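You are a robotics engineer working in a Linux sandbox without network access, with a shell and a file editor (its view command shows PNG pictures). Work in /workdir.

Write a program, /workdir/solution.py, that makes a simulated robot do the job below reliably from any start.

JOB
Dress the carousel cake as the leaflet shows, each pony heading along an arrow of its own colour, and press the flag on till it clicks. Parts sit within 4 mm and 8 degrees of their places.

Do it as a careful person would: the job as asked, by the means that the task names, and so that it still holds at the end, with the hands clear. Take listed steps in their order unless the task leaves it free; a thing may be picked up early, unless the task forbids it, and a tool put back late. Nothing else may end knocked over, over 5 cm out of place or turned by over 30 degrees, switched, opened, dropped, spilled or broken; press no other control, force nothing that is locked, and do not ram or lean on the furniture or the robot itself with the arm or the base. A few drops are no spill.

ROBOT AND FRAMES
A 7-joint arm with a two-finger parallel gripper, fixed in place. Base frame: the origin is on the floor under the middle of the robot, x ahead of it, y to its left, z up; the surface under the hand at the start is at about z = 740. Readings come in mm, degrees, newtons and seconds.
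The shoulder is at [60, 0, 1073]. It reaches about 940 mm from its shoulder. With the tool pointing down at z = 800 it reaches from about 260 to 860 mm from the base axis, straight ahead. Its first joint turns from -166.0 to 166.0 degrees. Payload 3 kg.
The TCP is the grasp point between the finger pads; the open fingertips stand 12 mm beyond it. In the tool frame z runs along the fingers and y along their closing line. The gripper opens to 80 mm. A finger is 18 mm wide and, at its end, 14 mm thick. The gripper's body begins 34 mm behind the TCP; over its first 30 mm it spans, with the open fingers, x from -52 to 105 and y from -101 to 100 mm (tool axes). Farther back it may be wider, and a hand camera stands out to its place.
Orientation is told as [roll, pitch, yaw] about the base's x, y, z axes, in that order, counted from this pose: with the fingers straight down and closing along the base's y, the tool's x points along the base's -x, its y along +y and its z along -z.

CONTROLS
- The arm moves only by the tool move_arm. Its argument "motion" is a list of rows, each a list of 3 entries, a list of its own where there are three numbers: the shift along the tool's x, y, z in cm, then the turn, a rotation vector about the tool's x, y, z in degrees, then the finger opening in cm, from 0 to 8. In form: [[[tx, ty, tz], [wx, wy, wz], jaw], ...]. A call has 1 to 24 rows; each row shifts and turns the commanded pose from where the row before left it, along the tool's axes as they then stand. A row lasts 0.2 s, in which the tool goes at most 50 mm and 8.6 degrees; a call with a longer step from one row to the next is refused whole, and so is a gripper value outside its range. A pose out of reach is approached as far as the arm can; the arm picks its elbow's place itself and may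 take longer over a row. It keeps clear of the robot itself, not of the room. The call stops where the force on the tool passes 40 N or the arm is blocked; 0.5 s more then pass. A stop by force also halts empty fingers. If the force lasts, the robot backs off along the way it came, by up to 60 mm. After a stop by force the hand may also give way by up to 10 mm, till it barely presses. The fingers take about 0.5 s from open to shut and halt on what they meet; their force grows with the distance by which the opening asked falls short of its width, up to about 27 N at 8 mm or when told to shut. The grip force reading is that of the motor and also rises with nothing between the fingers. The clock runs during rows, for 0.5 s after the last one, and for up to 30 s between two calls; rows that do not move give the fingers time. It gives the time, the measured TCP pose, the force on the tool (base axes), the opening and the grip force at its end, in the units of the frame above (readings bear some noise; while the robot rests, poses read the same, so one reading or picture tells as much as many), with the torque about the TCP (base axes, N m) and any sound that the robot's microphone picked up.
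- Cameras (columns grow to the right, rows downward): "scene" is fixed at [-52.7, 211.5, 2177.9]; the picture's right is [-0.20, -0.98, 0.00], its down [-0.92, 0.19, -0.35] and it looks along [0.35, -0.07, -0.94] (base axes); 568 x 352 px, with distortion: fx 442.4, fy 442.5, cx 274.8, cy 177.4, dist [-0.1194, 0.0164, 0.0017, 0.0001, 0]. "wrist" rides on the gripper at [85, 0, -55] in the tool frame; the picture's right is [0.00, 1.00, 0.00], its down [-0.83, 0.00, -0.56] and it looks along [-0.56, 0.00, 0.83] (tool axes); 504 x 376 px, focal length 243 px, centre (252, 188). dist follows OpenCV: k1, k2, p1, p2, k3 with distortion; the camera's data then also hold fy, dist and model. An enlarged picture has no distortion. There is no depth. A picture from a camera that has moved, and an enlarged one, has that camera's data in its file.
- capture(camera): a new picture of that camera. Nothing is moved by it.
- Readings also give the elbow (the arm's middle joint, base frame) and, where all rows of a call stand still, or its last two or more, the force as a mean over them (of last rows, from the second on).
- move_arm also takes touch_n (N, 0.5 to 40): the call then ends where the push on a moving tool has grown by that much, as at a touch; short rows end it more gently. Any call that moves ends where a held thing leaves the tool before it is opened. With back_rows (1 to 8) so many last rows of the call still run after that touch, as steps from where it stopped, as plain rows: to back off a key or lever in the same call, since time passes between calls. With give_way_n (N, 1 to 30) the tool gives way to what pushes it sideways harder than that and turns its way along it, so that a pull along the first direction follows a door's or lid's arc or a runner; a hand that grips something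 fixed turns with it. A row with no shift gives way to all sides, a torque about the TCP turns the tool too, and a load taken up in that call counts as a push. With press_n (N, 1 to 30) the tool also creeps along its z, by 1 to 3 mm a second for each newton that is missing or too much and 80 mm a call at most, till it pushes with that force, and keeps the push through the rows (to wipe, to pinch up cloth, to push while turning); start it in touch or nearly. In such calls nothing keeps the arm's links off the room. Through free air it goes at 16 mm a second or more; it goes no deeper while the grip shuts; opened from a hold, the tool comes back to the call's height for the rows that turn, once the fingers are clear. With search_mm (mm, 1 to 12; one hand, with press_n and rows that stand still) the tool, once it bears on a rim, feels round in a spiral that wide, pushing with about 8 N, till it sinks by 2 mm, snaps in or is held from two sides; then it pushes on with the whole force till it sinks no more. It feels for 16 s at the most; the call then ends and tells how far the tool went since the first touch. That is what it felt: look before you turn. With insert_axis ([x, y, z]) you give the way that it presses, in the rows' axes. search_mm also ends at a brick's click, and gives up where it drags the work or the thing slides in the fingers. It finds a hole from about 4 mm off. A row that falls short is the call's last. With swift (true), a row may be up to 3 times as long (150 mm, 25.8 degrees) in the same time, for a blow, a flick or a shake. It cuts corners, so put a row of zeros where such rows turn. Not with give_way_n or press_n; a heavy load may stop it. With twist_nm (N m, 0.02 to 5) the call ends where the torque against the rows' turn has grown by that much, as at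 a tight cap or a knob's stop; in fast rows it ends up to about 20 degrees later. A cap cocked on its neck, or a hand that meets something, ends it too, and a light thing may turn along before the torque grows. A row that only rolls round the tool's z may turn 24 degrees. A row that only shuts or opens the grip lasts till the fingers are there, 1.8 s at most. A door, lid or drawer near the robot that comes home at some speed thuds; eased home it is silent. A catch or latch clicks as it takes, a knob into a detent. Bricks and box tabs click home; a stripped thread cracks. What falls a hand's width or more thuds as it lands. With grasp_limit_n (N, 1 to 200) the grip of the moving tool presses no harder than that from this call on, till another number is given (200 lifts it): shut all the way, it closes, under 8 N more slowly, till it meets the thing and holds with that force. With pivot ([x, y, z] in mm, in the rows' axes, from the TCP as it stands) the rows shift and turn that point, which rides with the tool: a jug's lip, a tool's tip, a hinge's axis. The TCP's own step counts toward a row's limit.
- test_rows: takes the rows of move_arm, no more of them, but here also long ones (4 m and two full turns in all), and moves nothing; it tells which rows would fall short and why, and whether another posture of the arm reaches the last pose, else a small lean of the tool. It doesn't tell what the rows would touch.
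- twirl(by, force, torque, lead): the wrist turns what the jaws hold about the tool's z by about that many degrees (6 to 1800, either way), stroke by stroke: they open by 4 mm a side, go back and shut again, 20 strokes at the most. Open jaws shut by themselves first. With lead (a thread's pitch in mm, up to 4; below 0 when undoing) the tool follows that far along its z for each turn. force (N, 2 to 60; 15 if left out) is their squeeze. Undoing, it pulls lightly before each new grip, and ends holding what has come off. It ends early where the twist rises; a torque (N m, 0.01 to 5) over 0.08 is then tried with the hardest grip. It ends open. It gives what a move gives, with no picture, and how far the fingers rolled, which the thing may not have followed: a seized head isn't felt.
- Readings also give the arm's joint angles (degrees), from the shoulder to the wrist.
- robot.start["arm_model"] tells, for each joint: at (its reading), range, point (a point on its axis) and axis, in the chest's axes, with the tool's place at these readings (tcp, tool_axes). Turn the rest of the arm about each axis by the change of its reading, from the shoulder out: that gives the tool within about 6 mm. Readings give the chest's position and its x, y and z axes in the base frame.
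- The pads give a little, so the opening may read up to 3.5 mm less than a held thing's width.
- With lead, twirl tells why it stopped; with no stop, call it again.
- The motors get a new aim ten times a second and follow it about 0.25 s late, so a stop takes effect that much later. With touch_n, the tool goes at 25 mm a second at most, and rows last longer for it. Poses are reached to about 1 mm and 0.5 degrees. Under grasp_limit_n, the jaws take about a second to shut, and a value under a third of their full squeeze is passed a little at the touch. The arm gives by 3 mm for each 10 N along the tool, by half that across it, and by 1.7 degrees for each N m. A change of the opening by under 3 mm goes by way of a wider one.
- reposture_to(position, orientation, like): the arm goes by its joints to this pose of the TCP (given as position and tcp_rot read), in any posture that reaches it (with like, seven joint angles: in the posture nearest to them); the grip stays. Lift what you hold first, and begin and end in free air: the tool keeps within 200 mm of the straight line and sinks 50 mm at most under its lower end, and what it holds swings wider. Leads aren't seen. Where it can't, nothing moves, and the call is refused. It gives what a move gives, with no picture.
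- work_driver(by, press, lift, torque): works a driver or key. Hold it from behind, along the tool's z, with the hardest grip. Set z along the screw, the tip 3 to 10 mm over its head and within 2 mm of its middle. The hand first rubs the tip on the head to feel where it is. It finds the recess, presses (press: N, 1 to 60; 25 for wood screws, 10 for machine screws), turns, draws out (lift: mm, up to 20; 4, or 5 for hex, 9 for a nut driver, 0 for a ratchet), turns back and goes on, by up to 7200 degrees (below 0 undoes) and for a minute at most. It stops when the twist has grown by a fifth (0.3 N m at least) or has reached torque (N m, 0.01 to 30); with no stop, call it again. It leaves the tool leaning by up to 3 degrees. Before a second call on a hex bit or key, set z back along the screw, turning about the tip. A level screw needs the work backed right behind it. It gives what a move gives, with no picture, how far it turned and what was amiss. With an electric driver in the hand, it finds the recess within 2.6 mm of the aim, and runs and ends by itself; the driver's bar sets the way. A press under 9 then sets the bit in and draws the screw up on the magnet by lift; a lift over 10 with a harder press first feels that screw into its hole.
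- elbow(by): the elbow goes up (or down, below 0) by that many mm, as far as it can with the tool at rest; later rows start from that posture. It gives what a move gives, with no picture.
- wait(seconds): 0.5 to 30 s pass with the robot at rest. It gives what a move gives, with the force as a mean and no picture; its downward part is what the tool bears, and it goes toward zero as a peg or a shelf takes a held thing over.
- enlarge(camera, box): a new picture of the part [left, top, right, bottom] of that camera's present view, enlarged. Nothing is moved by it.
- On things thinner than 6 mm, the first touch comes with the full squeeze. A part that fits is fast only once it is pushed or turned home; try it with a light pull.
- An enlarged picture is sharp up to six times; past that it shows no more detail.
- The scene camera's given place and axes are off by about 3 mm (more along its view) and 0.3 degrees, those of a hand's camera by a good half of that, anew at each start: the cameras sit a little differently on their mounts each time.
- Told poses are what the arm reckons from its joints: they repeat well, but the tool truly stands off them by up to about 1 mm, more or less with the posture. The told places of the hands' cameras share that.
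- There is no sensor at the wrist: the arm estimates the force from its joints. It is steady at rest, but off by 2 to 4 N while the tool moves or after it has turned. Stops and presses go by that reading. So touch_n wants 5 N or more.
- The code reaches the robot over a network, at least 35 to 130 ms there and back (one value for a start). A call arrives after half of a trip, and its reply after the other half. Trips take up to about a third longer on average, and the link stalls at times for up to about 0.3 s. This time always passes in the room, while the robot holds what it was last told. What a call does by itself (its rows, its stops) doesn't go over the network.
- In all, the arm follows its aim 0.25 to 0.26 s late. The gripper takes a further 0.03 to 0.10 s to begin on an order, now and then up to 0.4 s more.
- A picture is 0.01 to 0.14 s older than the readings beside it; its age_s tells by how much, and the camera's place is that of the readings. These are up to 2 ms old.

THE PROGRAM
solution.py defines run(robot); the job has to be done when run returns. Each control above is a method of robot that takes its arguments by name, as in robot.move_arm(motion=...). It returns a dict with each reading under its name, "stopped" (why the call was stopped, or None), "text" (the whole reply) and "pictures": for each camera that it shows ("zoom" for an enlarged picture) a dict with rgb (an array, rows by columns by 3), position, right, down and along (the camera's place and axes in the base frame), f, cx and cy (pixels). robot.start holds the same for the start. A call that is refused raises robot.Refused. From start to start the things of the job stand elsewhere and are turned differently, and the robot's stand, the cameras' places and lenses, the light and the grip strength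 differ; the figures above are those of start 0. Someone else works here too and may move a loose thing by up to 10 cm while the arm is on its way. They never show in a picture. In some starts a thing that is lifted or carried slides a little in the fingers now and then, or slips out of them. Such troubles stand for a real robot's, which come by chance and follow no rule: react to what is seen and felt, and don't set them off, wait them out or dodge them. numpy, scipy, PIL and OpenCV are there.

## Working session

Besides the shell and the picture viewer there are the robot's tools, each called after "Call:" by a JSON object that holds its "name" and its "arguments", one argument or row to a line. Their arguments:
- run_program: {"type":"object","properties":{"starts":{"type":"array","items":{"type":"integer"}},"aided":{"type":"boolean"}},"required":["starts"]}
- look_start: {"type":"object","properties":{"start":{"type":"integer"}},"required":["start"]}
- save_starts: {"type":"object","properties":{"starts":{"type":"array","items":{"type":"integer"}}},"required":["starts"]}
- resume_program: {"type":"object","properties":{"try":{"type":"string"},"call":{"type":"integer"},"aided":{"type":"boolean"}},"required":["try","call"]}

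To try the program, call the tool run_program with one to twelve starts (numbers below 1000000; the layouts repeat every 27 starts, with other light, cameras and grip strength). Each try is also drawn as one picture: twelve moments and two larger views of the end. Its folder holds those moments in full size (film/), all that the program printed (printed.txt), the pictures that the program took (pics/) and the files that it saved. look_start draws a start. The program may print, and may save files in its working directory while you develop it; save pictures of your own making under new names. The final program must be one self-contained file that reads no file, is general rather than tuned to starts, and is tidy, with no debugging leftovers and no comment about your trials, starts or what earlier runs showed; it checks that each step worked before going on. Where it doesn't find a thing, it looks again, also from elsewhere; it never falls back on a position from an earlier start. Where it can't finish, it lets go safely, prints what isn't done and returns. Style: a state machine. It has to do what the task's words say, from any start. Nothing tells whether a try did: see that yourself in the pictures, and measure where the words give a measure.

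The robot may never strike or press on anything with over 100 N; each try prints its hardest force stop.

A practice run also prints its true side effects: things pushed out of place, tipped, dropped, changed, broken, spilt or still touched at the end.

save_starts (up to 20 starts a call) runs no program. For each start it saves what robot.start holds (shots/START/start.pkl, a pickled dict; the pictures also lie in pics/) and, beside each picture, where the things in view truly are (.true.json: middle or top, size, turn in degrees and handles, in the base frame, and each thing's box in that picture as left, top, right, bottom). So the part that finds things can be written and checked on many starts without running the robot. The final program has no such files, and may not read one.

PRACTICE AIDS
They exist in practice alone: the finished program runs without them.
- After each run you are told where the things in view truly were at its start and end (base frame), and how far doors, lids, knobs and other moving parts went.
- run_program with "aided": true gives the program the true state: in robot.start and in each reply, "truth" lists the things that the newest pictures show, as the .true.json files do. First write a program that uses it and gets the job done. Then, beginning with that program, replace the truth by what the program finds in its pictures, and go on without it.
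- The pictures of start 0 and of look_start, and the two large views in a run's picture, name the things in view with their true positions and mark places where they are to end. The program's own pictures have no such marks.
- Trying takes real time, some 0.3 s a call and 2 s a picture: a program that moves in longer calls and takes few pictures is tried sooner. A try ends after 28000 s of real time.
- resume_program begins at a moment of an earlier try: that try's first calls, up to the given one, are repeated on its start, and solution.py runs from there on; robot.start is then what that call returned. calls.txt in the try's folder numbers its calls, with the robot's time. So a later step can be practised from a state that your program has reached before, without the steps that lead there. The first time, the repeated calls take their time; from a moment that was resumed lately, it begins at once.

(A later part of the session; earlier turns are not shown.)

```bash
cd /workdir; cat src/e2_kit.py; cat src/e3_job.py | head -230
```

```text
# ----------------------------------------------------------------------------------------------
# What is known of the kit, and what to move next
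# ----------------------------------------------------------------------------------------------
STEPS = ('pole', 'pony', 'stick', 'canopy', 'bead', 'flag')
# Large things are looked for first, as they hide the others.
CONTENTS = ['canopy', 'pole', *['stick'] * 6, *sorted(f'{colour} pony' for colour in ARROW_COLOURS), 'bead', 'flag']
PONY_BULK = slab((-16, 16), (0, 0), 30, 8)


class Kit:
    """The cake and the parts, kept in step with the planner's obstacles."""

    def __init__(self, planner):
        self.planner, self.cake = planner, None
        self.parts = [Part(label if CONTENTS.count(label) == 1 else f'{label} {index}', label)
                      for index, label in enumerate(CONTENTS)]
        self.rack_slots, self.searched, self.tidied = [], False, False

    def set_board(self, board):
        self.planner.board = board
        self.planner.things['furniture'] = furniture(board)

    def set_cake(self, cake):
        for part in self.parts:
            if part.seated:
                self.set_part(part, cake @ inverse(self.cake) @ part.frame)
        self.cake = cake
        self.planner.put('cake', 'cake', cake)

    def set_part(self, part, frame):
        part.frame = frame
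        if frame is None:
            self.planner.things.pop(part.name, None)
            self.searched = False
        else:
            self.planner.put(part.name, part.kind, frame)

    def found(self, part, frame):
        """Notes a part that a search has turned up, with the stand or rack slot that it is in."""
        self.set_part(part, frame)
        self.tidied = False
        if part.kind == 'pole' and 'stand' not in self.planner.things:
            self.planner.put('stand', 'stand', upright(place_of(frame), yaw_of(self.planner.board)))
        self.note_slot(part)

    def note_slot(self, part):
        """Takes the place of a pony in a rack as the best measure of its slot."""
        if part.kind == 'pony' and not self.on_cake(part.frame):
            self.rack_slots = [slot for slot in self.rack_slots if distance(part.frame, slot) > 20] + [part.frame]

    def of(self, *kinds):
        return [part for part in self.parts if part.kind in kinds]

    @property
    def lost(self):
        return [part for part in self.parts if part.frame is None]

    @property
    def step(self):
        """The kind of part whose turn it is, or None when all are seated."""
        return next((kind for kind in STEPS if not all(part.seated for part in self.of(kind))), None)

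    @property
    def waiting(self):
        return [part for part in self.of(self.step) if not part.seated]

    def on_cake(self, frame):
        return np.linalg.norm(place_of(frame - self.cake)[:2]) < 95

    def blockers(self, but=None):
        """Balls for all that can hide something in a picture."""
        shapes = [placed(part.frame, PONY_BULK if part.kind == 'pony' else SHAPES[part.kind])
                  for part in self.parts if part.name in self.planner.things and part is not but]
        return np.vstack(shapes + [self.planner.things['furniture']])

    def is_free(self, seat):
        return all(distance(part.frame, seat) > 12 for part in self.of('pony', 'stick') if part.frame is not None)

    @property
    def free_slots(self):
        return list(filter(self.is_free, self.rack_slots))

    def parking(self):
        """A transfer that gets the bead or the flag out of a place from which it could not be taken later."""
        loose = [part for part in self.of('bead', 'flag') if part.frame is not None and not part.seated]
        costs = {part: cost_when_built(self.planner, self.cake, part) for part in loose}
        stuck = [part for part in loose if costs[part] == np.inf]
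        limits = [(part, cost + 4) for part, cost in costs.items() if cost > 13]
        limits += [(part, np.inf) for part in loose if part not in stuck
                   and any(distance(part.frame, other.frame) < 120 for other in stuck)]
        return next(filter(None, (parking_transfer(self.planner, self.cake, part, limit)
                                  for part, limit in limits if part.moves < 3)), None)

    def next_transfer(self):
        """The next move of a part, or None if there is none that the arm can make."""
        if not self.tidied:
            transfer = self.parking()
            if transfer:
                return transfer
            self.tidied = True
        waiting = self.waiting
        if self.step == 'pony':
            seats = [pony_seat(self.cake, index) for index in range(6)]
            for askew, seat in itertools.product(waiting, seats):
                if distance(askew.frame, seat) < 12:
                    return best_transfer(self.planner, askew, [(seat, 0.0)])
            arrows = [index for index, seat in enumerate(seats) if self.is_free(seat)]
            return pony_transfer(self.planner, self.cake, waiting, arrows, self.free_slots)
        if self.step == 'stick':
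            holes = filter(self.is_free, (stick_seat(self.cake, index) for index in range(6)))
            return next(filter(None, (best_transfer(self.planner, part, spun(hole, ALL_ROUND))
                                      for hole in holes for part in waiting)), None)
        return (finishing_transfer(self.planner, self.cake, waiting[0], tight=waiting[0].mishaps > 1)
                or finishing_transfer(self.planner, self.cake, waiting[0], tight=True))


# ----------------------------------------------------------------------------------------------
# The job, as a state machine
# ----------------------------------------------------------------------------------------------
State = enum.Enum('State', 'START FIND_CAKE CALIBRATE SURVEY CHOOSE SIGHT_TIP APPROACH GRASP LIFT CARRY AIM INSERT '
                           'RELEASE VERIFY STRAIGHTEN PUT_BACK RECOVER WITHDRAW END')

# Look-outs for the cake as (bearing, distance from the base), and rounds of views of the table as (x, y, yaw, pitch)
# in the board's frame.
LOOK_OUTS = ((10, 520), (55, 520), (-35, 520), (30, 420), (-10, 620), (90, 520), (-75, 520))
SURVEY_ROUNDS = (((0, 280, 0, 0), (0, 300, 25, 12), (90, 0, 0, 30), (0, -250, -25, 20), (0, -270, 0, 0)),
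                 ((0, 290, -35, 8), (60, 200, 55, 15), (-60, 0, 0, 10), (0, -200, 35, 15), (0, -330, -50, 8)),
                 ((-60, 300, 0, -12), (120, 100, 70, 25), (120, -80, -70, 25), (-60, -250, 0, -12)))
LOOK_HEIGHT = 45.0
AIM_HEIGHT = 34.0
PROBES = np.vstack([np.zeros(3), circle(2.3, 0, 6)])
SEATED_WITHIN = 2.5
UPRIGHT_WITHIN = 3.0
CLEARLY_SEEN, SEEN, BARELY_SEEN = 0.5, 0.32, 0.26
MOST_MISHAPS, MOST_TROUBLES = 6, 25


class Job:
    """Each state is the method of the same name, and returns the state that comes next."""

    def __init__(self, robot):
        self.planner = Planner(robot.start)
        self.arm = Arm(robot, self.planner)
        self.camera = Camera(robot, self.arm)
        self.kit = Kit(self.planner)
        self.cake_known, self.pictures, self.troubles = False, [], 0
        self.transfer = self.part = self.handling = None
        self.goal = self.way = self.seat = self.standing = self.held = self.foot = None
        self.tries, self.putting_back = 0, False

    def run(self):
        state = State.START
        while state is not State.END:
            try:
                state = getattr(self, state.name.lower())()
            except (Trouble, self.arm.robot.Refused) as trouble:
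                print(f'{state.name}, {self.part.label if self.part else "no part"}: {trouble}')
                self.troubles += 1
                if isinstance(trouble, Dropped):
                    self.kit.set_part(self.part, self.part.frame)
                if self.troubles > MOST_TROUBLES:
                    state = State.END if state is State.WITHDRAW else State.WITHDRAW
                else:
                    state = State.RECOVER
        undone = [part.label for part in self.kit.parts if not part.seated]
        print(f'Not done: {", ".join(undone)}.' if undone else 'The carousel is dressed and the flag has clicked.')

    # Looking round

    def start(self):
        self.arm.rise(1150)
        return State.FIND_CAKE

    def find_cake(self):
        spots = np.array(list(itertools.product(range(-100, 800, 4), range(-700, 750, 4), [TABLE_Z + BOARD_THICKNESS])))
        for angle, reach in LOOK_OUTS:
            if not self.camera.aim_at(heading(angle) * reach + UP * 830, 470, angle, 34):
                continue
            for spot in candidates([self.camera.whole()], 'cake', spots, NOTHING, 3):
                picture = self.camera.enlarged(spot + circle(110, CAKE_HEIGHT, 12))
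                sighting = examine([picture], 'cake', spot, NOTHING)
                if sighting.support > LEAST_SUPPORT['cake']:
                    cake = shifted(sighting.frame, UP * (spot[2] - sighting.frame[2, 3]))
                    self.kit.set_cake(facing_away([picture], cake))
                    return State.CALIBRATE
        print('The cake was not found.')
        return State.WITHDRAW

    def calibrate(self):
        cake, close_ups, self.pictures = self.kit.cake, [], []
        if not self.planner.surveyed:
            self.kit.set_board(cake)
        for yaw, pitch in ((-80, 5), (0, 34), (80, 5)):
            if self.camera.aim_at(place_of(cake) + UP * CAKE_HEIGHT, 330, yaw_of(cake) + yaw, pitch):
                close_ups.append(self.camera.enlarged(transform(cake, circle(100, CAKE_HEIGHT, 12))))
                self.pictures.append(self.camera.whole())
        cake = calibrated(close_ups, cake) if close_ups else cake
        if fitted(close_ups, 'cake', cake, np.zeros(6), reaches=()).support < LEAST_SUPPORT['cake']:
            raise Trouble('the cake is not where it was seen')
        self.kit.set_cake(facing_away(close_ups, cake))
        if not self.planner.surveyed:
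            self.kit.set_board(self.kit.cake)
        self.cake_known = True
        return State.SURVEY

    def survey(self):
        for views in SURVEY_ROUNDS:
            if not self.kit.lost:
                break
            for x, y, yaw, pitch in views:
                target = self.planner.board @ pose((x, y, 40))
                if self.camera.aim_at(place_of(target), 370, yaw_of(target) + yaw, pitch):
                    field = transform(target, CORNERS * (110, 135, 50) + UP * 10)
                    self.pictures += [self.camera.whole(), self.camera.enlarged(field)]
            self.pick_out_parts()
        self.pictures, self.planner.surveyed, self.kit.searched = [], True, True
        if any(part.kind == self.kit.step for part in self.kit.lost):
            print(f'A {self.kit.step} was not found.')
            return State.WITHDRAW
        return State.CHOOSE

    def pick_out_parts(self):
        kit = self.kit
        if not self.planner.surveyed:
            board = fitted(self.pictures, 'board', self.planner.board, (10, 10, 0, 0, 0, 2),
                           blockers=self.planner.things['cake'], reaches=(14, 9, 5, 3, 2))
            kit.set_board(board.frame)
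        for label in dict.fromkeys(part.label for part in kit.lost):
            lost = [part for part in kit.lost if part.label == label]
            known = np.vstack([kit.blockers(), self.planner.things['cake']])
            spots = table_spots(self.planner.board, kind_of(label))
            for part, frame in zip(lost, find(self.pictures, label, spots, known, len(lost))):
                kit.found(part, frame)

    def choose(self):
        self.part = None
        if self.kit.step is None:
            return State.WITHDRAW
        if not self.cake_known:
            return State.FIND_CAKE
        if any(part.kind == self.kit.step or not self.kit.searched for part in self.kit.lost):
            return State.SURVEY
        self.transfer = self.kit.next_transfer()
        if self.transfer is None:
            self.part = self.kit.waiting[0]
            self.part.mishaps += MOST_MISHAPS // 2
            self.lose(self.part)
            raise Trouble('the arm has no way to take the part to its place')
        self.part, self.handling = self.transfer.part, HANDLING[self.transfer.part.kind]
        self.way, self.seat, self.putting_back = self.transfer.place, self.transfer.seat, False
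        self.arm.set_jaw(self.handling.opening)
        return State.SIGHT_TIP if self.threading else State.APPROACH

    @property
    def threading(self):
        """Whether the part in hand is to go onto the pole."""
        return self.part.kind in LOOSE_KINDS and self.kit.on_cake(self.seat)

    def sight_tip(self):
        """Measures the top of the pole from the posture in which the next part will be threaded onto it."""
        tip = axis_seat(self.kit.cake, 'tip')
        self.arm.travel(self.way)
        sightings = []
        for height in (self.handling.depth + 12, self.handling.lifts[1]):
            if best_of(sightings).support < 0.65:
                self.arm.move_freely(shifted(self.way.goal, UP * height))
                sightings.append(measure_standing([self.camera.close_up('tip', tip, 18)], 'tip', tip, 11))
        sighting = best_of(sightings)
        if sighting.support < CLEARLY_SEEN:
            self.cake_known = False
            raise Trouble('the top of the pole is not over the cake')
        if self.part.kind == 'canopy':
            self.kit.set_cake(shifted(self.kit.cake, place_of(sighting.frame - tip) * LEVEL))
        self.seat = upright((*place_of(sighting.frame)[:2], self.seat[2, 3]), yaw_of(self.seat))
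        return State.APPROACH

    # Taking a part

    def approach(self):
        part, pick = self.part, self.transfer.pick
        self.arm.travel(pick)
        if part.kind in ('pole', *LOOSE_KINDS):
            self.check_loose_parts()
        for height in (LOOK_HEIGHT, 2 * LOOK_HEIGHT):
            self.arm.move_freely(shifted(pick.goal, UP * min(height, pick.lift)))
            sighting = self.look_at(part)
            if sighting.support > SEEN:
                break
        else:
            self.lose(part)
            raise Trouble('the part is not where it was seen')
        self.standing, followed = sighting.frame, sighting.frame @ inverse(part.frame) @ pick.goal
        if tilt_of(sighting.frame) < ASKEW:
            self.kit.set_part(part, sighting.frame)
            self.kit.note_slot(part)
        goals = [followed] * (part.kind in ('pony', 'flag')) + [shifted(pick.goal, place_of(followed - pick.goal))]
        roomy = self.planner.hand_gaps(np.array(goals), self.arm.jaw, self.planner.obstacles([part.name])) > 0.5
        if not roomy.any():
            self.planner.note_bump(pick.goal, self.arm.jaw)
            raise Trouble('there is no room for the fingers')
        self.goal = goals[roomy.argmax()]
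        return State.GRASP

    def look_at(self, part, reach=5, stilt=np.inf):
        picture, blockers = self.camera.close_up(part.kind, part.frame, reach + 8), self.kit.blockers(but=part)
        sighting = measure_standing([picture], part.kind, part.frame, reach, blockers, stilt)
        if part.kind == 'pony' and sighting.support < CLEARLY_SEEN:
            tipped = measure_tipped(picture, part.frame, blockers)
            if tipped.support > max(CLEARLY_SEEN, sighting.support + 2 * SLIDE_EVIDENCE):
                return tipped
        return sighting

    def lose(self, part):
        """Forgets where a part is, and keeps the present view for the search."""
        self.kit.set_part(part, None)
        self.pictures = [self.camera.whole()]

    def check_loose_parts(self):
        """Makes sure that the loose parts in view have not been moved."""
        picture = self.camera.whole()
        for part in self.kit.of(*LOOSE_KINDS):
            blockers = np.vstack([self.kit.blockers(but=part), self.planner.things['cake']])
            if (part.frame is not None and not part.seated and part.mishaps < 3
                    and Outline(picture, part.kind, part.frame, blockers).share > 0.7
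                    and measure_standing([picture], part.kind, part.frame, 5, blockers).support < SEEN
                    and self.look_at(part).support < SEEN):
                self.part = part
                self.lose(part)
                raise Trouble('the part has been moved')

    def come_down(self):
        """Lowers the open fingers round the part, feeling for anything in their way."""
        for height, step in ((14, 20), (0, 5)):
            if not self.arm.move(self.arm.corrected(shifted(self.goal, UP * height)), step, touch_n=10):
                self.planner.note_bump(self.goal, self.arm.jaw)
                raise Trouble('the fingers met something')

    def grasp(self):
        arm, part = self.arm, self.part
        self.come_down()
        arm.set_jaw(0)
        if not -4.0 < arm.opening - self.handling.width < 2.0 or arm.opening < 1.5:
            arm.release(self.handling.opening)
            raise Trouble('the fingers did not close on the part')
```

```bash
cd /workdir; cat src/e3_job.py | tail -n +231; cat runs/032_start154/printed.txt | tail -40; cat runs/032_start163/printed.txt | tail -30
```

```text
        arm.held_width = arm.opening
        self.hold(centred_in_fingers(part.kind, inverse(arm.tool) @ self.standing))
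        self.planner.things.pop(part.name)
        return State.LIFT

    def hold(self, held):
        self.held, self.arm.load = held, placed(held, SHAPES[self.part.kind])

    def look_in_hand(self):
        """The frame of the held part in the tool's frame as the camera sees it, or None; a slide is remembered."""
        kind, frame = self.part.kind, self.arm.tool @ self.held
        sighting = measure_held(self.camera.close_up(kind, frame, 10, 2.2 * self.handling.slide), kind, frame)
        if sighting.support < SEEN:
            return None
        seen = inverse(self.arm.tool) @ sighting.frame
        if distance(seen, self.held) > 3 or angle_between(seen, self.held) > 2.5:
            self.hold(seen)
        return seen

    def lift(self):
        grasped = self.held
        self.arm.move_freely(shifted(self.arm.aim, UP * 30), 10)
        self.arm.rise(self.transfer.pick.ceiling)
        if self.look_in_hand() is None:
            self.arm.move_freely(shifted(self.arm.aim, UP * -12))
            if self.look_in_hand() is None:
                raise Trouble('the part is not seen between the fingers')
        if abs(place_of(inverse(grasped) @ self.held)[2]) > self.handling.slide:
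            raise Trouble('the part has slid too far to be carried')
        return State.CARRY

    # Setting it down

    def carry(self):
        self.arm.travel(self.way)
        self.tries = 0
        return State.AIM

    def put_back(self):
        """Takes the part back to be gripped afresh; a tipped pony goes to a slot where there is room to right it."""
        self.way, self.seat, self.putting_back = self.transfer.pick, self.part.frame, True
        if self.part.kind == 'pony' and tilt_of(self.pose_to_seat(self.held) @ self.held) > ASKEW:
            seats = [seat for slot in self.kit.free_slots for seat, _ in spun(slot, (0, 180))]
            ways = self.planner.approaches([seat @ inverse(self.held) for seat in seats], self.handling.lifts[0],
                                           self.handling.opening)
            if ways:
                self.way, self.seat = ways[0], seats[ways[0].index]
        return State.CARRY

    def pose_to_seat(self, held):
        """The tool's pose that sets a part, held in this way, onto the seat as upright as there is room for."""
        planned, seat = self.way.goal, self.seat
        if self.part.kind in ROUND_KINDS:
            seat = seat @ upright((0, 0, 0), yaw_of(inverse(seat) @ planned @ held))
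        turn = rotation_vector((seat @ inverse(planned @ held))[:3, :3])
        for share in (1.0, 0.5, 0.0):
            turned = pose(axes=rotation(share * turn)) @ planned
            goal = shifted(turned, place_of(seat - turned @ held))
            if share * np.linalg.norm(turn) < 2 or self.planner.approaches(
                    [goal], self.handling.depth + AIM_HEIGHT, self.handling.opening, self.transfer.ignore, 0.5):
                break
        if tilt_of(goal @ held) > self.handling.tilt and not self.putting_back:
            raise Trouble('the part has tipped too far in the fingers')
        return goal

    def aim(self):
        """Holds the part over its seat and measures both with the same camera."""
        arm, kit = self.arm, self.kit
        above = UP * min(self.handling.depth + AIM_HEIGHT, self.way.lift)
        arm.move_freely(shifted(self.pose_to_seat(self.held), above))
        seen = self.look_in_hand()
        seen = self.held if seen is None else seen
        if kit.on_cake(self.seat) and not self.threading:
            picture = self.camera.enlarged(transform(kit.cake, circle(95, CAKE_HEIGHT, 12)))
            blockers = np.vstack([kit.blockers(), placed(arm.tool, arm.load)])
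            sighting = fitted([picture], 'cake', kit.cake, (2, 2, 0, 0, 0, 0.3), None, blockers)
            if sighting.support < SEEN:
                self.cake_known = False
                raise Trouble('the cake is not where it was seen')
            self.seat = sighting.frame @ inverse(kit.cake) @ self.transfer.seat
        self.goal, self.foot = self.pose_to_seat(seen), place_of(seen)
        return State.INSERT

    def lower(self, height, step, force, offset=0.0):
        """Moves gently to a height over the seat, and tells how high over it the part has stopped."""
        arm = self.arm
        arm.move(arm.corrected(shifted(self.goal, UP * height + offset), self.foot), step, touch_n=force)
        return arm.tool[2, 3] - self.goal[2, 3]

    def insert(self):
        arm, depth = self.arm, self.handling.depth
        clicks = self.part.kind == 'flag' and self.threading
        bottom = -3 if clicks or self.putting_back else 0.3
        self.tries, arm.sounds = self.tries + 1, ''
        short = self.lower(depth + 12, 10, 10)
        for offset in PROBES[:1 if self.tries == 1 else None]:
            if short < depth + 15:
                self.lower(depth + 3, 5, 10, offset)
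                short = self.lower(bottom, 3, 12, offset)
            if short < depth - 5:
                if 'snap' not in arm.sounds if clicks else short > SEATED_WITHIN:
                    short = self.lower(2 * bottom, 2, 20, offset)
                break
            arm.rise(self.goal[2, 3] + depth + 3)
        if 'snap' in arm.sounds if clicks else short < (SEATED_WITHIN if self.tries < 3 else depth / 2):
            return State.RELEASE
        if self.tries < 3:
            print(f'The {self.part.label} stopped {short:.0f} mm short of its seat.')
            arm.rise(min(self.goal[2, 3] + depth + AIM_HEIGHT, self.way.ceiling))
            return State.AIM
        raise Trouble('the part does not go into its seat')

    def release(self):
        self.arm.release(self.handling.opening)
        self.kit.set_part(self.part, upright(place_of(self.seat), yaw_of(self.goal @ self.held)))
        self.arm.move_freely(shifted(self.arm.aim, UP * LOOK_HEIGHT), 15)
        return State.VERIFY

    def verify(self):
        part = self.part
        reach, stilt = 3, np.inf
        if self.threading:
            reach, stilt = 9, distance(part.frame, axis_seat(self.kit.cake, 'pole'))
        sighting = self.look_at(part, reach, stilt)
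        if sighting.support < SEEN:
            self.arm.leave_column()
            sighting = self.look_at(part, reach + 2, stilt)
        if sighting.support < BARELY_SEEN:
            self.lose(part)
            raise Trouble('the part does not stand where it was set down')
        if part.kind == 'pony' and (tilt_of(sighting.frame) > ASKEW or sighting.support < CLEARLY_SEEN
                                    and distance(sighting.frame, part.frame) > SEATED_WITHIN):
            raise Trouble('the part stands askew in its slot')
        part.seated, part.moves = self.kit.on_cake(part.frame), part.moves + 1
        if part.kind == 'pole':
            self.kit.tidied = False
        gripped = sighting.frame @ pose(UP * inverse(self.held)[2, 3])
        self.goal = shifted(self.goal, place_of(gripped - self.goal) * LEVEL)
        if self.threading and np.linalg.norm(place_of(self.goal - self.kit.cake) * LEVEL) > UPRIGHT_WITHIN:
            print(f'The pole leans under the {part.label}.')
            if self.tries < 5:
                return State.STRAIGHTEN
        self.arm.leave_column()
        return State.CHOOSE

    def straighten(self):
        """Grips the uppermost part again and draws the pole, which has play in its hole, back onto the cake's axis."""
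        arm, cake = self.arm, self.kit.cake
        self.tries, arm.column = self.tries + 1, self.way
        self.come_down()
        arm.set_jaw(0)
        self.seat, self.goal = (shifted(frame, place_of(cake - frame) * LEVEL) for frame in (self.seat, self.goal))
        arm.move(arm.corrected(self.goal), 2, touch_n=10)
        return State.RELEASE

    # Getting out of trouble

    def recover(self):
        self.arm.leave_column()
        if self.part:
            self.part.mishaps += 1
        if self.arm.holding and not self.putting_back:
            return State.PUT_BACK
        if self.arm.holding:
            self.let_go()
        return State.WITHDRAW if self.part and self.part.mishaps > MOST_MISHAPS else State.CHOOSE

    def let_go(self):
        """Lowers the held part onto whatever is under it and opens the fingers."""
        arm = self.arm
        height = arm.aim[2, 3]
        arm.move(shifted(arm.aim, UP * (TABLE_Z - (arm.tool @ self.held)[2, 3])), 5, touch_n=7)
        arm.release(self.handling.opening)
        self.kit.set_part(self.part, None)
        arm.rise(height)

    def withdraw(self):
        self.part = self.part if self.arm.holding else None
        if self.arm.holding:
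            self.let_go()
        self.arm.leave_column()
        if self.kit.cake is not None:
            self.camera.aim_at(place_of(self.kit.cake) + UP * 150, 480, yaw_of(self.kit.cake), 0)
        return State.END


def run(robot):
    Job(robot).run()
LIFT, pink pony: the part has slid too far to be carried
The carousel is dressed and the flag has clicked.
CALIBRATE, no part: the cake is not where it was seen
CALIBRATE, no part: the cake is not where it was seen
CALIBRATE, no part: the cake is not where it was seen
The carousel is dressed and the flag has clicked.
```

```bash
cd /workdir; head -70 runs/032_start163/calls.txt | cut -c1-200; ls runs/032_start163/pics | head -80; cat tile.py
```

```text
1 0.0 s capture
2 1.2 s move_arm
3 2.7 s reposture_to
4 4.0 s reposture_to
5 5.0 s move_arm
6 5.0 s capture
7 5.3 s enlarge
8 7.5 s reposture_to
9 9.4 s reposture_to
10 9.4 s enlarge
11 9.5 s capture
12 11.3 s reposture_to
13 13.1 s reposture_to
14 13.1 s enlarge
15 13.2 s capture
16 14.9 s reposture_to
17 16.6 s reposture_to
18 16.6 s enlarge
19 16.7 s capture
20 18.6 s reposture_to
21 20.1 s reposture_to
22 20.2 s capture
23 20.5 s enlarge
24 22.7 s reposture_to
25 24.6 s reposture_to
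26 24.6 s enlarge
27 24.7 s capture
28 26.5 s reposture_to
29 28.4 s reposture_to
30 28.4 s enlarge
31 28.5 s capture
32 30.2 s reposture_to
33 31.9 s reposture_to
34 31.9 s enlarge
35 32.0 s capture
36 34.0 s reposture_to
37 35.5 s reposture_to
38 35.6 s capture
39 35.9 s enlarge
40 38.1 s reposture_to
41 40.0 s reposture_to
42 40.0 s enlarge
43 40.1 s capture
44 41.9 s reposture_to
45 43.7 s reposture_to
46 43.7 s enlarge
47 43.8 s capture
48 45.6 s reposture_to
49 47.2 s reposture_to
50 47.3 s enlarge
51 47.3 s capture
52 49.4 s reposture_to
53 50.9 s reposture_to
54 51.0 s capture
55 51.4 s enlarge
56 53.7 s reposture_to
57 55.5 s reposture_to
58 55.6 s enlarge
59 55.6 s capture
60 57.4 s reposture_to
61 59.2 s reposture_to
62 59.3 s enlarge
63 59.4 s capture
64 61.1 s reposture_to
65 62.8 s reposture_to
66 62.8 s enlarge
67 62.9 s capture
68 65.3 s reposture_to
69 67.4 s reposture_to
70 67.5 s capture
000_scene.json
000_scene.png
000_wrist.json
000_wrist.png
001_wrist.json
001_wrist.png
006_wrist.json
006_wrist.png
008_zoom.json
008_zoom.png
011_zoom.json
011_zoom.png
012_wrist.json
012_wrist.png
016_zoom.json
016_zoom.png
017_wrist.json
017_wrist.png
021_zoom.json
021_zoom.png
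022_wrist.json
022_wrist.png
025_wrist.json
025_wrist.png
026_zoom.json
026_zoom.png
030_zoom.json
030_zoom.png
031_wrist.json
031_wrist.png
035_zoom.json
035_zoom.png
036_wrist.json
036_wrist.png
039_zoom.json
039_zoom.png
040_wrist.json
040_wrist.png
044_wrist.json
044_wrist.png
045_zoom.json
045_zoom.png
049_zoom.json
049_zoom.png
050_wrist.json
050_wrist.png
053_zoom.json
053_zoom.png
054_wrist.json
054_wrist.png
058_zoom.json
058_zoom.png
059_wrist.json
059_wrist.png
063_wrist.json
063_wrist.png
064_zoom.json
064_zoom.png
067_zoom.json
067_zoom.png
068_wrist.json
068_wrist.png
072_zoom.json
072_zoom.png
073_wrist.json
073_wrist.png
077_zoom.json
077_zoom.png
078_wrist.json
078_wrist.png
081_wrist.json
081_wrist.png
082_zoom.json
082_zoom.png
085_wrist.json
085_wrist.png
086_zoom.json
086_zoom.png
088_wrist.json
088_wrist.png
import sys,cv2,numpy as np,os
out=sys.argv[1]; cols=int(sys.argv[2]); sc=float(sys.argv[3])
ims=[]
for f in sys.argv[4:]:
    im=cv2.imread(f)
    if sc!=1: im=cv2.resize(im,None,fx=sc,fy=sc,interpolation=cv2.INTER_CUBIC if sc>1 else cv2.INTER_AREA)
    cv2.putText(im,os.path.basename(f)[:-4],(3,12),0,0.45,(0,255,0),1)
    ims.append(im)
H=max(i.shape[0] for i in ims);W=max(i.shape[1] for i in ims)
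ims=[cv2.copyMakeBorder(i,0,H-i.shape[0],0,W-i.shape[1],0) for i in ims]
while len(ims)%cols: ims.append(ims[0]*0)
cv2.imwrite(out,np.vstack([np.hstack(ims[i:i+cols]) for i in range(0,len(ims),cols)]))
```

```bash
cd /workdir; cat src/d5_finding.py src/d4_measuring.py
```

```text
# ----------------------------------------------------------------------------------------------
# Finding things anywhere on the table
# ----------------------------------------------------------------------------------------------
def on_axis(*heights):
    return np.outer(heights, UP)


ARROW_COLOURS = ('blue', 'yellow', 'pink') * 2
ARROW_TINTS = {'blue': (0, -1, 0), 'yellow': (-0.7, 0.7, 0), 'pink': (1, 0, 0)}
PONY_FLANK = np.array([(-13, 24), (-12, 31), (-14, 38), (0, 30.5), (10, 24), (10, 31), (8, 36), (12, 42), (17, 49)])
# Paints that give a standing thing away however it is turned: (points, paint, blur in mm, share that is enough).
CUES = {
    'cake': [(np.vstack([circle(48, CAKE_HEIGHT, 12), circle(88, CAKE_HEIGHT, 12)]), 'white', 2, 0.9),
             (circle(RING_RADIUS, CAKE_HEIGHT, 25), 'dark', 2, 0.5), (on_axis(CAKE_HEIGHT), 'dark', 4, 0.3)],
    'canopy': [(np.vstack([circle(35, 40, 7), circle(82, 18, 11)]), paint, 4, 0.5) for paint in ('pink', 'blue')]
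    + [(on_axis(55, 62, 70), 'yellow', 5, 0.3)],
    'pole': [(on_axis(*range(40, 161, 15)), 'yellow', 4, 0.8)],
    'stick': [(on_axis(STICK_LENGTH - 1), 'white', 2.5, 0.7), (on_axis(*range(60, 125, 8)), 'pink', 3, 0.1)],
    **{f'{colour} pony': [(on_axis(33), colour, 10, 0.3), (on_axis(28), 'dark', 10, 0.4)] for colour in ARROW_TINTS},
    'bead': [(on_axis(11), 'green', 6, 0.7)],
    'flag': [(on_axis(6, 16), 'yellow', 4, 0.5), (circle(13, 48, 8), 'pink', 5, 0.1)],
}
# The turn after which a kind looks the same again, and how far from a cue's peak it may stand.
SYMMETRY = {'cake': 60, 'canopy': 30, 'pole': 1, 'stick': 180, 'pony': 360, 'bead': 1, 'flag': 360}
CUE_ERROR = {'cake': 8, 'canopy': 10, 'pole': 6, 'stick': 5, 'pony': 18, 'bead': 7, 'flag': 8}
LEAST_SUPPORT = {'cake': 0.45, 'canopy': 0.4, 'pole': 0.3, 'stick': 0.26, 'pony': 0.26, 'bead': 0.36, 'flag': 0.34}
LOOSE_KINDS = ('canopy', 'bead', 'flag')


def kind_of(label):
    return label.split()[-1]


def uncovered(picture, known):
    """Where a picture shows neither the hand nor one of these balls."""
    mask = picture.clear.astype(np.uint8)
    for pixel, radius in zip(picture.project(known[:, :3]), known[:, 3] * picture.scale_at(known[:, :3])):
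        cv2.circle(mask, (int(pixel[0]), int(pixel[1])), int(min(radius, 200)) + 1, 0, -1)
    return mask.astype(bool)


def votes(pictures, cues, spots, known):
    """How well the paints in the pictures fit a thing standing on each of the spots."""
    total, views = np.zeros((2, len(cues), len(spots)))
    for picture in pictures:
        free = uncovered(picture, known)
        shown = np.flatnonzero(picture.shows(picture.project(spots + cues[0][0].mean(0))))
        for index, (points, name, blur, enough) in enumerate(cues if len(shown) else []):
            scale = np.median(picture.scale_at(spots[shown]))
            paint = cv2.GaussianBlur(picture.paint(name) * free, (0, 0), blur * scale)
            for rows in batches(shown, 2000):
                pixels = picture.project(spots[rows, None] + points)
                seen = picture.look_up(free, pixels)
                share = (picture.look_up(paint, pixels) * seen).sum(1) / np.maximum(seen.sum(1), 1)
                usable = seen.mean(1) > 0.6
                total[index, rows] += usable * np.tanh(share / enough)
                views[index, rows] += usable
    return (total / (views + 0.7)).prod(0) ** (1 / len(cues))


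def candidates(pictures, label, spots, known, count):
    """The likeliest spots, apart from each other and from known things, for a thing with this label."""
    score, chosen = votes(pictures, CUES[label], spots, known), []
    while len(chosen) < count and score.max() > 0.08:
        spot = spots[score.argmax()]
        near = np.linalg.norm((spots - spot)[:, :2], axis=1) < 2 * CUE_ERROR[kind_of(label)] + 4
        score[near & (np.abs(spots[:, 2] - spot[2]) < BOARD_THICKNESS / 2)] = 0
        if not (np.linalg.norm(known[:, :2] - spot[:2], axis=1) < known[:, 3] + 4)[known[:, 2] < spot[2] + 70].any():
            chosen.append(spot)
    return chosen


def best_views(pictures, kind, frame, blockers, count=3):
    """The pictures, each from another place, that show a thing largest."""
    points = placed(frame, SHAPES[kind])[::1 + len(SHAPES[kind]) // 20, :3]

    def worth(picture):
        seen = picture.shows(picture.project(points)) & ~hidden_by(blockers, picture.eye, points)
        slant = np.hypot(*unit(picture.eye - points.mean(0))[:2])
        return (seen * picture.scale_at(points)).mean() * seen.mean() * (0.5 + slant)

    chosen = []
    for picture in sorted(pictures, key=worth, reverse=True):
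        if worth(picture) > 0.15 and all(np.linalg.norm(picture.eye - other.eye) > 20 for other in chosen):
            chosen.append(picture)
    return chosen[:count]


def examine(pictures, kind, spot, blockers):
    """The best fit of a thing standing near a spot, however it is turned."""
    pictures = best_views(pictures, kind, pose(spot), blockers)
    sector, reach = min(SYMMETRY[kind], 45), CUE_ERROR[kind]
    starts = [upright(spot, yaw) for yaw in np.arange(0, SYMMETRY[kind], sector)]
    moves = displacements(span(reach, 2), span(min(reach, 10), 2), 0, 0, 0, span(sector / 2, 2 * SPIN_SEARCH[kind][1]))
    spreads = (2, 2, 3 if kind == 'cake' else 0.5, 0, 0, 3 if sector > 1 else 0)
    return best_of(fitted(pictures, kind, start, spreads, start, blockers, (3, 2, 1.2, 0.8))
                   for start in likeliest(pictures, kind, starts, moves, 1.2, 3, blockers))


def pony_colour(pictures, frame):
    """The paint that covers most of a pony's near flank, or None if none does."""
    shares, slant = dict.fromkeys(ARROW_TINTS, 0.0), 0.0
    for picture in best_views(pictures, 'pony', frame, NOTHING):
        side = unit(transform(inverse(frame), picture.eye[None])[0] - UP * 35)[1]
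        pixels = picture.project(transform(frame, in_xz(PONY_FLANK, 4 * np.sign(side))))
        slant += side ** 2
        for colour in shares:
            shares[colour] += side ** 2 * picture.look_up(picture.paint(colour), pixels).mean()
    colour = max(shares, key=shares.get)
    return colour if shares[colour] > 0.35 * slant else None


def turned_by_colours(pictures, kind, frame):
    """Turns the frame of the cake or the canopy, whose edges repeat, so that its colours match too."""
    if kind == 'cake':
        samples = np.array([(16, -7), (19, 0), (16, 7), (0, 6.5), (0, -6.5), (-17, 0)])
        points = np.vstack([on_icing(samples, index) for index in range(6)])
        tints = np.repeat([ARROW_TINTS[colour] for colour in ARROW_COLOURS], len(samples), 0)
    else:
        points = on_roof(np.arange(15.0, 360, 30), np.full(12, 60.0))
        tints = np.outer([1, -1] * 6, ARROW_TINTS['pink'])

    def match(turned):
        total = 0.0
        for picture in pictures:
            pixels = picture.project(transform(turned, points))
            shown = picture.shows(pixels)
            if shown.any():
                seen = picture.look_up(picture.tints, pixels[shown])
                total += ((seen - seen.mean(0)) * tints[shown]).sum()
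        return total

    return max((frame @ upright((0, 0, 0), SYMMETRY[kind] * turn) for turn in range(3)), key=match)


def facing_away(pictures, cake):
    """The cake's frame with its x through a blue arrow, the one that is farther from the robot."""
    cake = turned_by_colours(pictures, 'cake', cake)
    return cake if cake[:2, 0] @ cake[:2, 3] > 0 else cake @ upright((0, 0, 0), 180)


def find(pictures, label, spots, known, count=1):
    """Up to so many things with this label on the given spots; known things hide what is behind them."""
    kind, found = kind_of(label), []
    sightings = [examine(pictures, kind, spot, known) for spot in candidates(pictures, label, spots, known, count + 4)]
    for sighting in sorted(sightings, key=lambda sighting: -sighting.support):
        frame = sighting.frame
        if kind == 'canopy':
            frame = turned_by_colours(pictures, kind, frame)
        if (sighting.support > LEAST_SUPPORT[kind] and all(distance(frame, other) > 25 for other in found)
                and (kind != 'pony' or label == f'{pony_colour(pictures, frame)} pony')):
            found.append(frame)
    return found[:count]


def table_spots(board, kind):
    """Where a kind of thing may stand: parts from the racks well on the board, loose ones on the table too."""
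    spots = np.array(list(itertools.product(range(-159, 250, 3), range(-470, 460, 3), [0.0])))
    overhang = (np.abs(spots[:, :2]) - BOARD_HALF).max(1)
    spots[overhang > 5, 2] = -BOARD_THICKNESS
    return transform(board, spots[overhang < (np.inf if kind in LOOSE_KINDS else -25)])


# ----------------------------------------------------------------------------------------------
# Measuring a thing whose place is roughly known
# ----------------------------------------------------------------------------------------------
# How far each kind may be turned about its own axis unnoticed, and the step in which to search for that.
SPIN_SEARCH = {'cake': (4, 1), 'pole': (0, 1), 'tip': (0, 1), 'stick': (90, 12), 'pony': (4, 2), 'canopy': (15, 1.5),
               'bead': (0, 1), 'flag': (18, 3)}
# How far each kind may shift sideways between the pads, the tilts round which to search for it, and its spin.
PLAY_IN_HAND = {'pole': (6, span(6, 6), 0), 'stick': (6, span(10, 10), 0), 'pony': (9, span(30, 10), 0),
                'canopy': (6, 0, 14), 'bead': (6, span(20, 10), 0), 'flag': (6, span(10, 10), 26)}
SLIDE_EVIDENCE = 0.06


def measure_standing(pictures, kind, frame, reach, blockers=NOTHING, stilt=np.inf):
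    """Finds a thing within reach of where it is thought to stand; on a stilt of some length it leans as it shifts."""
    spin, step = SPIN_SEARCH[kind]
    slack = max(0.5, reach / 8)
    shifts = span(reach, 1.6 * slack)
    moves = displacements(shifts, shifts, 0, 0, 0, span(spin, step))
    moves[:, :3, :3] = rotation(np.degrees(np.cross(UP, place_of(moves)) / stilt)) @ moves[:, :3, :3]
    lean = np.degrees(2 / stilt)
    spreads = (2, 2, 0.5, lean, lean, spin / 3)
    return best_of(fitted(pictures, kind, start, spreads, start, blockers, (1.5 + slack, 1.2, 0.8, 0.6))
                   for start in likeliest(pictures, kind, [frame], moves, slack, 4, blockers))


def measure_tipped(picture, frame, blockers):
    """Finds a pony that may have jammed askew in its slot."""
    moves = displacements(span(5, 1), span(1, 0.5), np.arange(9.0), 0, span(30, 2), 0)
    return best_of(fitted([picture], 'pony', start, (1, 1, 1, 0.1, 2, 0.5), start, blockers, (1, 0.7, 0.5))
                   for start in likeliest([picture], 'pony', [frame], moves, 0.4, 4, blockers))


def between_pads(tool, kind, frame):
    """Whether the pads would have a hold on a part in this frame."""
    local = placed(inverse(tool) @ frame, SHAPES[kind])
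    return (np.abs(local[:, (0, 2)] - (0, 3)) < 9 + local[:, 3:]).all(1).any()


def measure_held(picture, kind, frame):
    """Finds the part between the fingers, where it may have slid and tipped in the plane of the pads."""
    axis = frame[:3, 2]
    across = unit(np.cross(picture.tool[:3, 1], axis))
    pivot = inverse(frame) @ pose(place_of(frame), np.column_stack([across, np.cross(axis, across), axis]))
    pivot = pivot @ pose(place_of(inverse(frame @ pivot) @ picture.tool) * (kind == 'pony', 0, 1))
    sway, tilts, spin = PLAY_IN_HAND[kind]

    def moves(*ranges):
        return pivot @ displacements(*ranges) @ inverse(pivot)

    def settled(guess, count, spreads, *ranges):
        return best_of(fitted([picture], kind, start, spreads, start @ pivot, reaches=(0.9, 0.6, 0.4))
                       for start in likeliest([picture], kind, [guess], moves(*ranges), 0.3, count))

    still = settled(frame, 4, (0.5, 1, 0.4, 0.5, 0.15, 1),
                    span(1.6, 0.4), span(2.4, 0.3), span(1, 0.5), 0, 0, span(spin, 2))
    guesses = [still.frame]
    for start in still.frame @ moves(0, 0, (-26, -14, -2), 0, tilts, 0):
        guesses += likeliest([picture], kind, [start],
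                             moves(span(sway, 1), span(1, 1), span(6, 1.2), 0, span(5.2, 1.7), 0), 0.6, 2)
    fine = (span(1.2, 0.4), span(0.8, 0.4), span(1.5, 0.5), 0, span(2, 1), span(spin / 2, 2))

    def best_held(frames):
        return best_of(settled(guess, 1, (1.5, 1, 1.5, 0.5, 2, 2), *fine)
                       for guess in frames if between_pads(picture.tool, kind, guess))

    slid = best_held(guesses)
    sight = unit(placed(slid.frame, SHAPES[kind])[:, :3].mean(0) - picture.eye)
    slid = best_of([slid, best_held(shifted(slid.frame, sight * depth) for depth in (-8, -4, 4, 8))])
    return slid if slid.support > still.support + SLIDE_EVIDENCE else still


def calibrated(pictures, cake):
    """Fits the cake's frame and the hand camera's mounting to views from several sides; returns the frame."""
    mounting, values = pictures[0].mounting, np.zeros(10)
    spreads = np.array([5, 5, 0.6, 3, 1, 1, 2.5, 0.12, 0.12, 0.12])

    def moved(by):
        return cake @ upright(by[:3], by[3])

    def misses(by):
        return np.concatenate([outline.misses(moved(by), outline.picture.told @ displacement(by[4:]))
                               for outline in outlines])

    mounting[:] = np.eye(4)
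    for reach in (8, 6, 4, 3, 2, 2):
        outlines = [Outline(picture, 'cake', moved(values)).search(reach) for picture in pictures]
        weights = 0.05 * np.concatenate([outline.strength for outline in outlines])
        values = settle(misses, weights, values, spreads, reach / 3)
        mounting[:] = displacement(values[4:])
    return moved(values)
```

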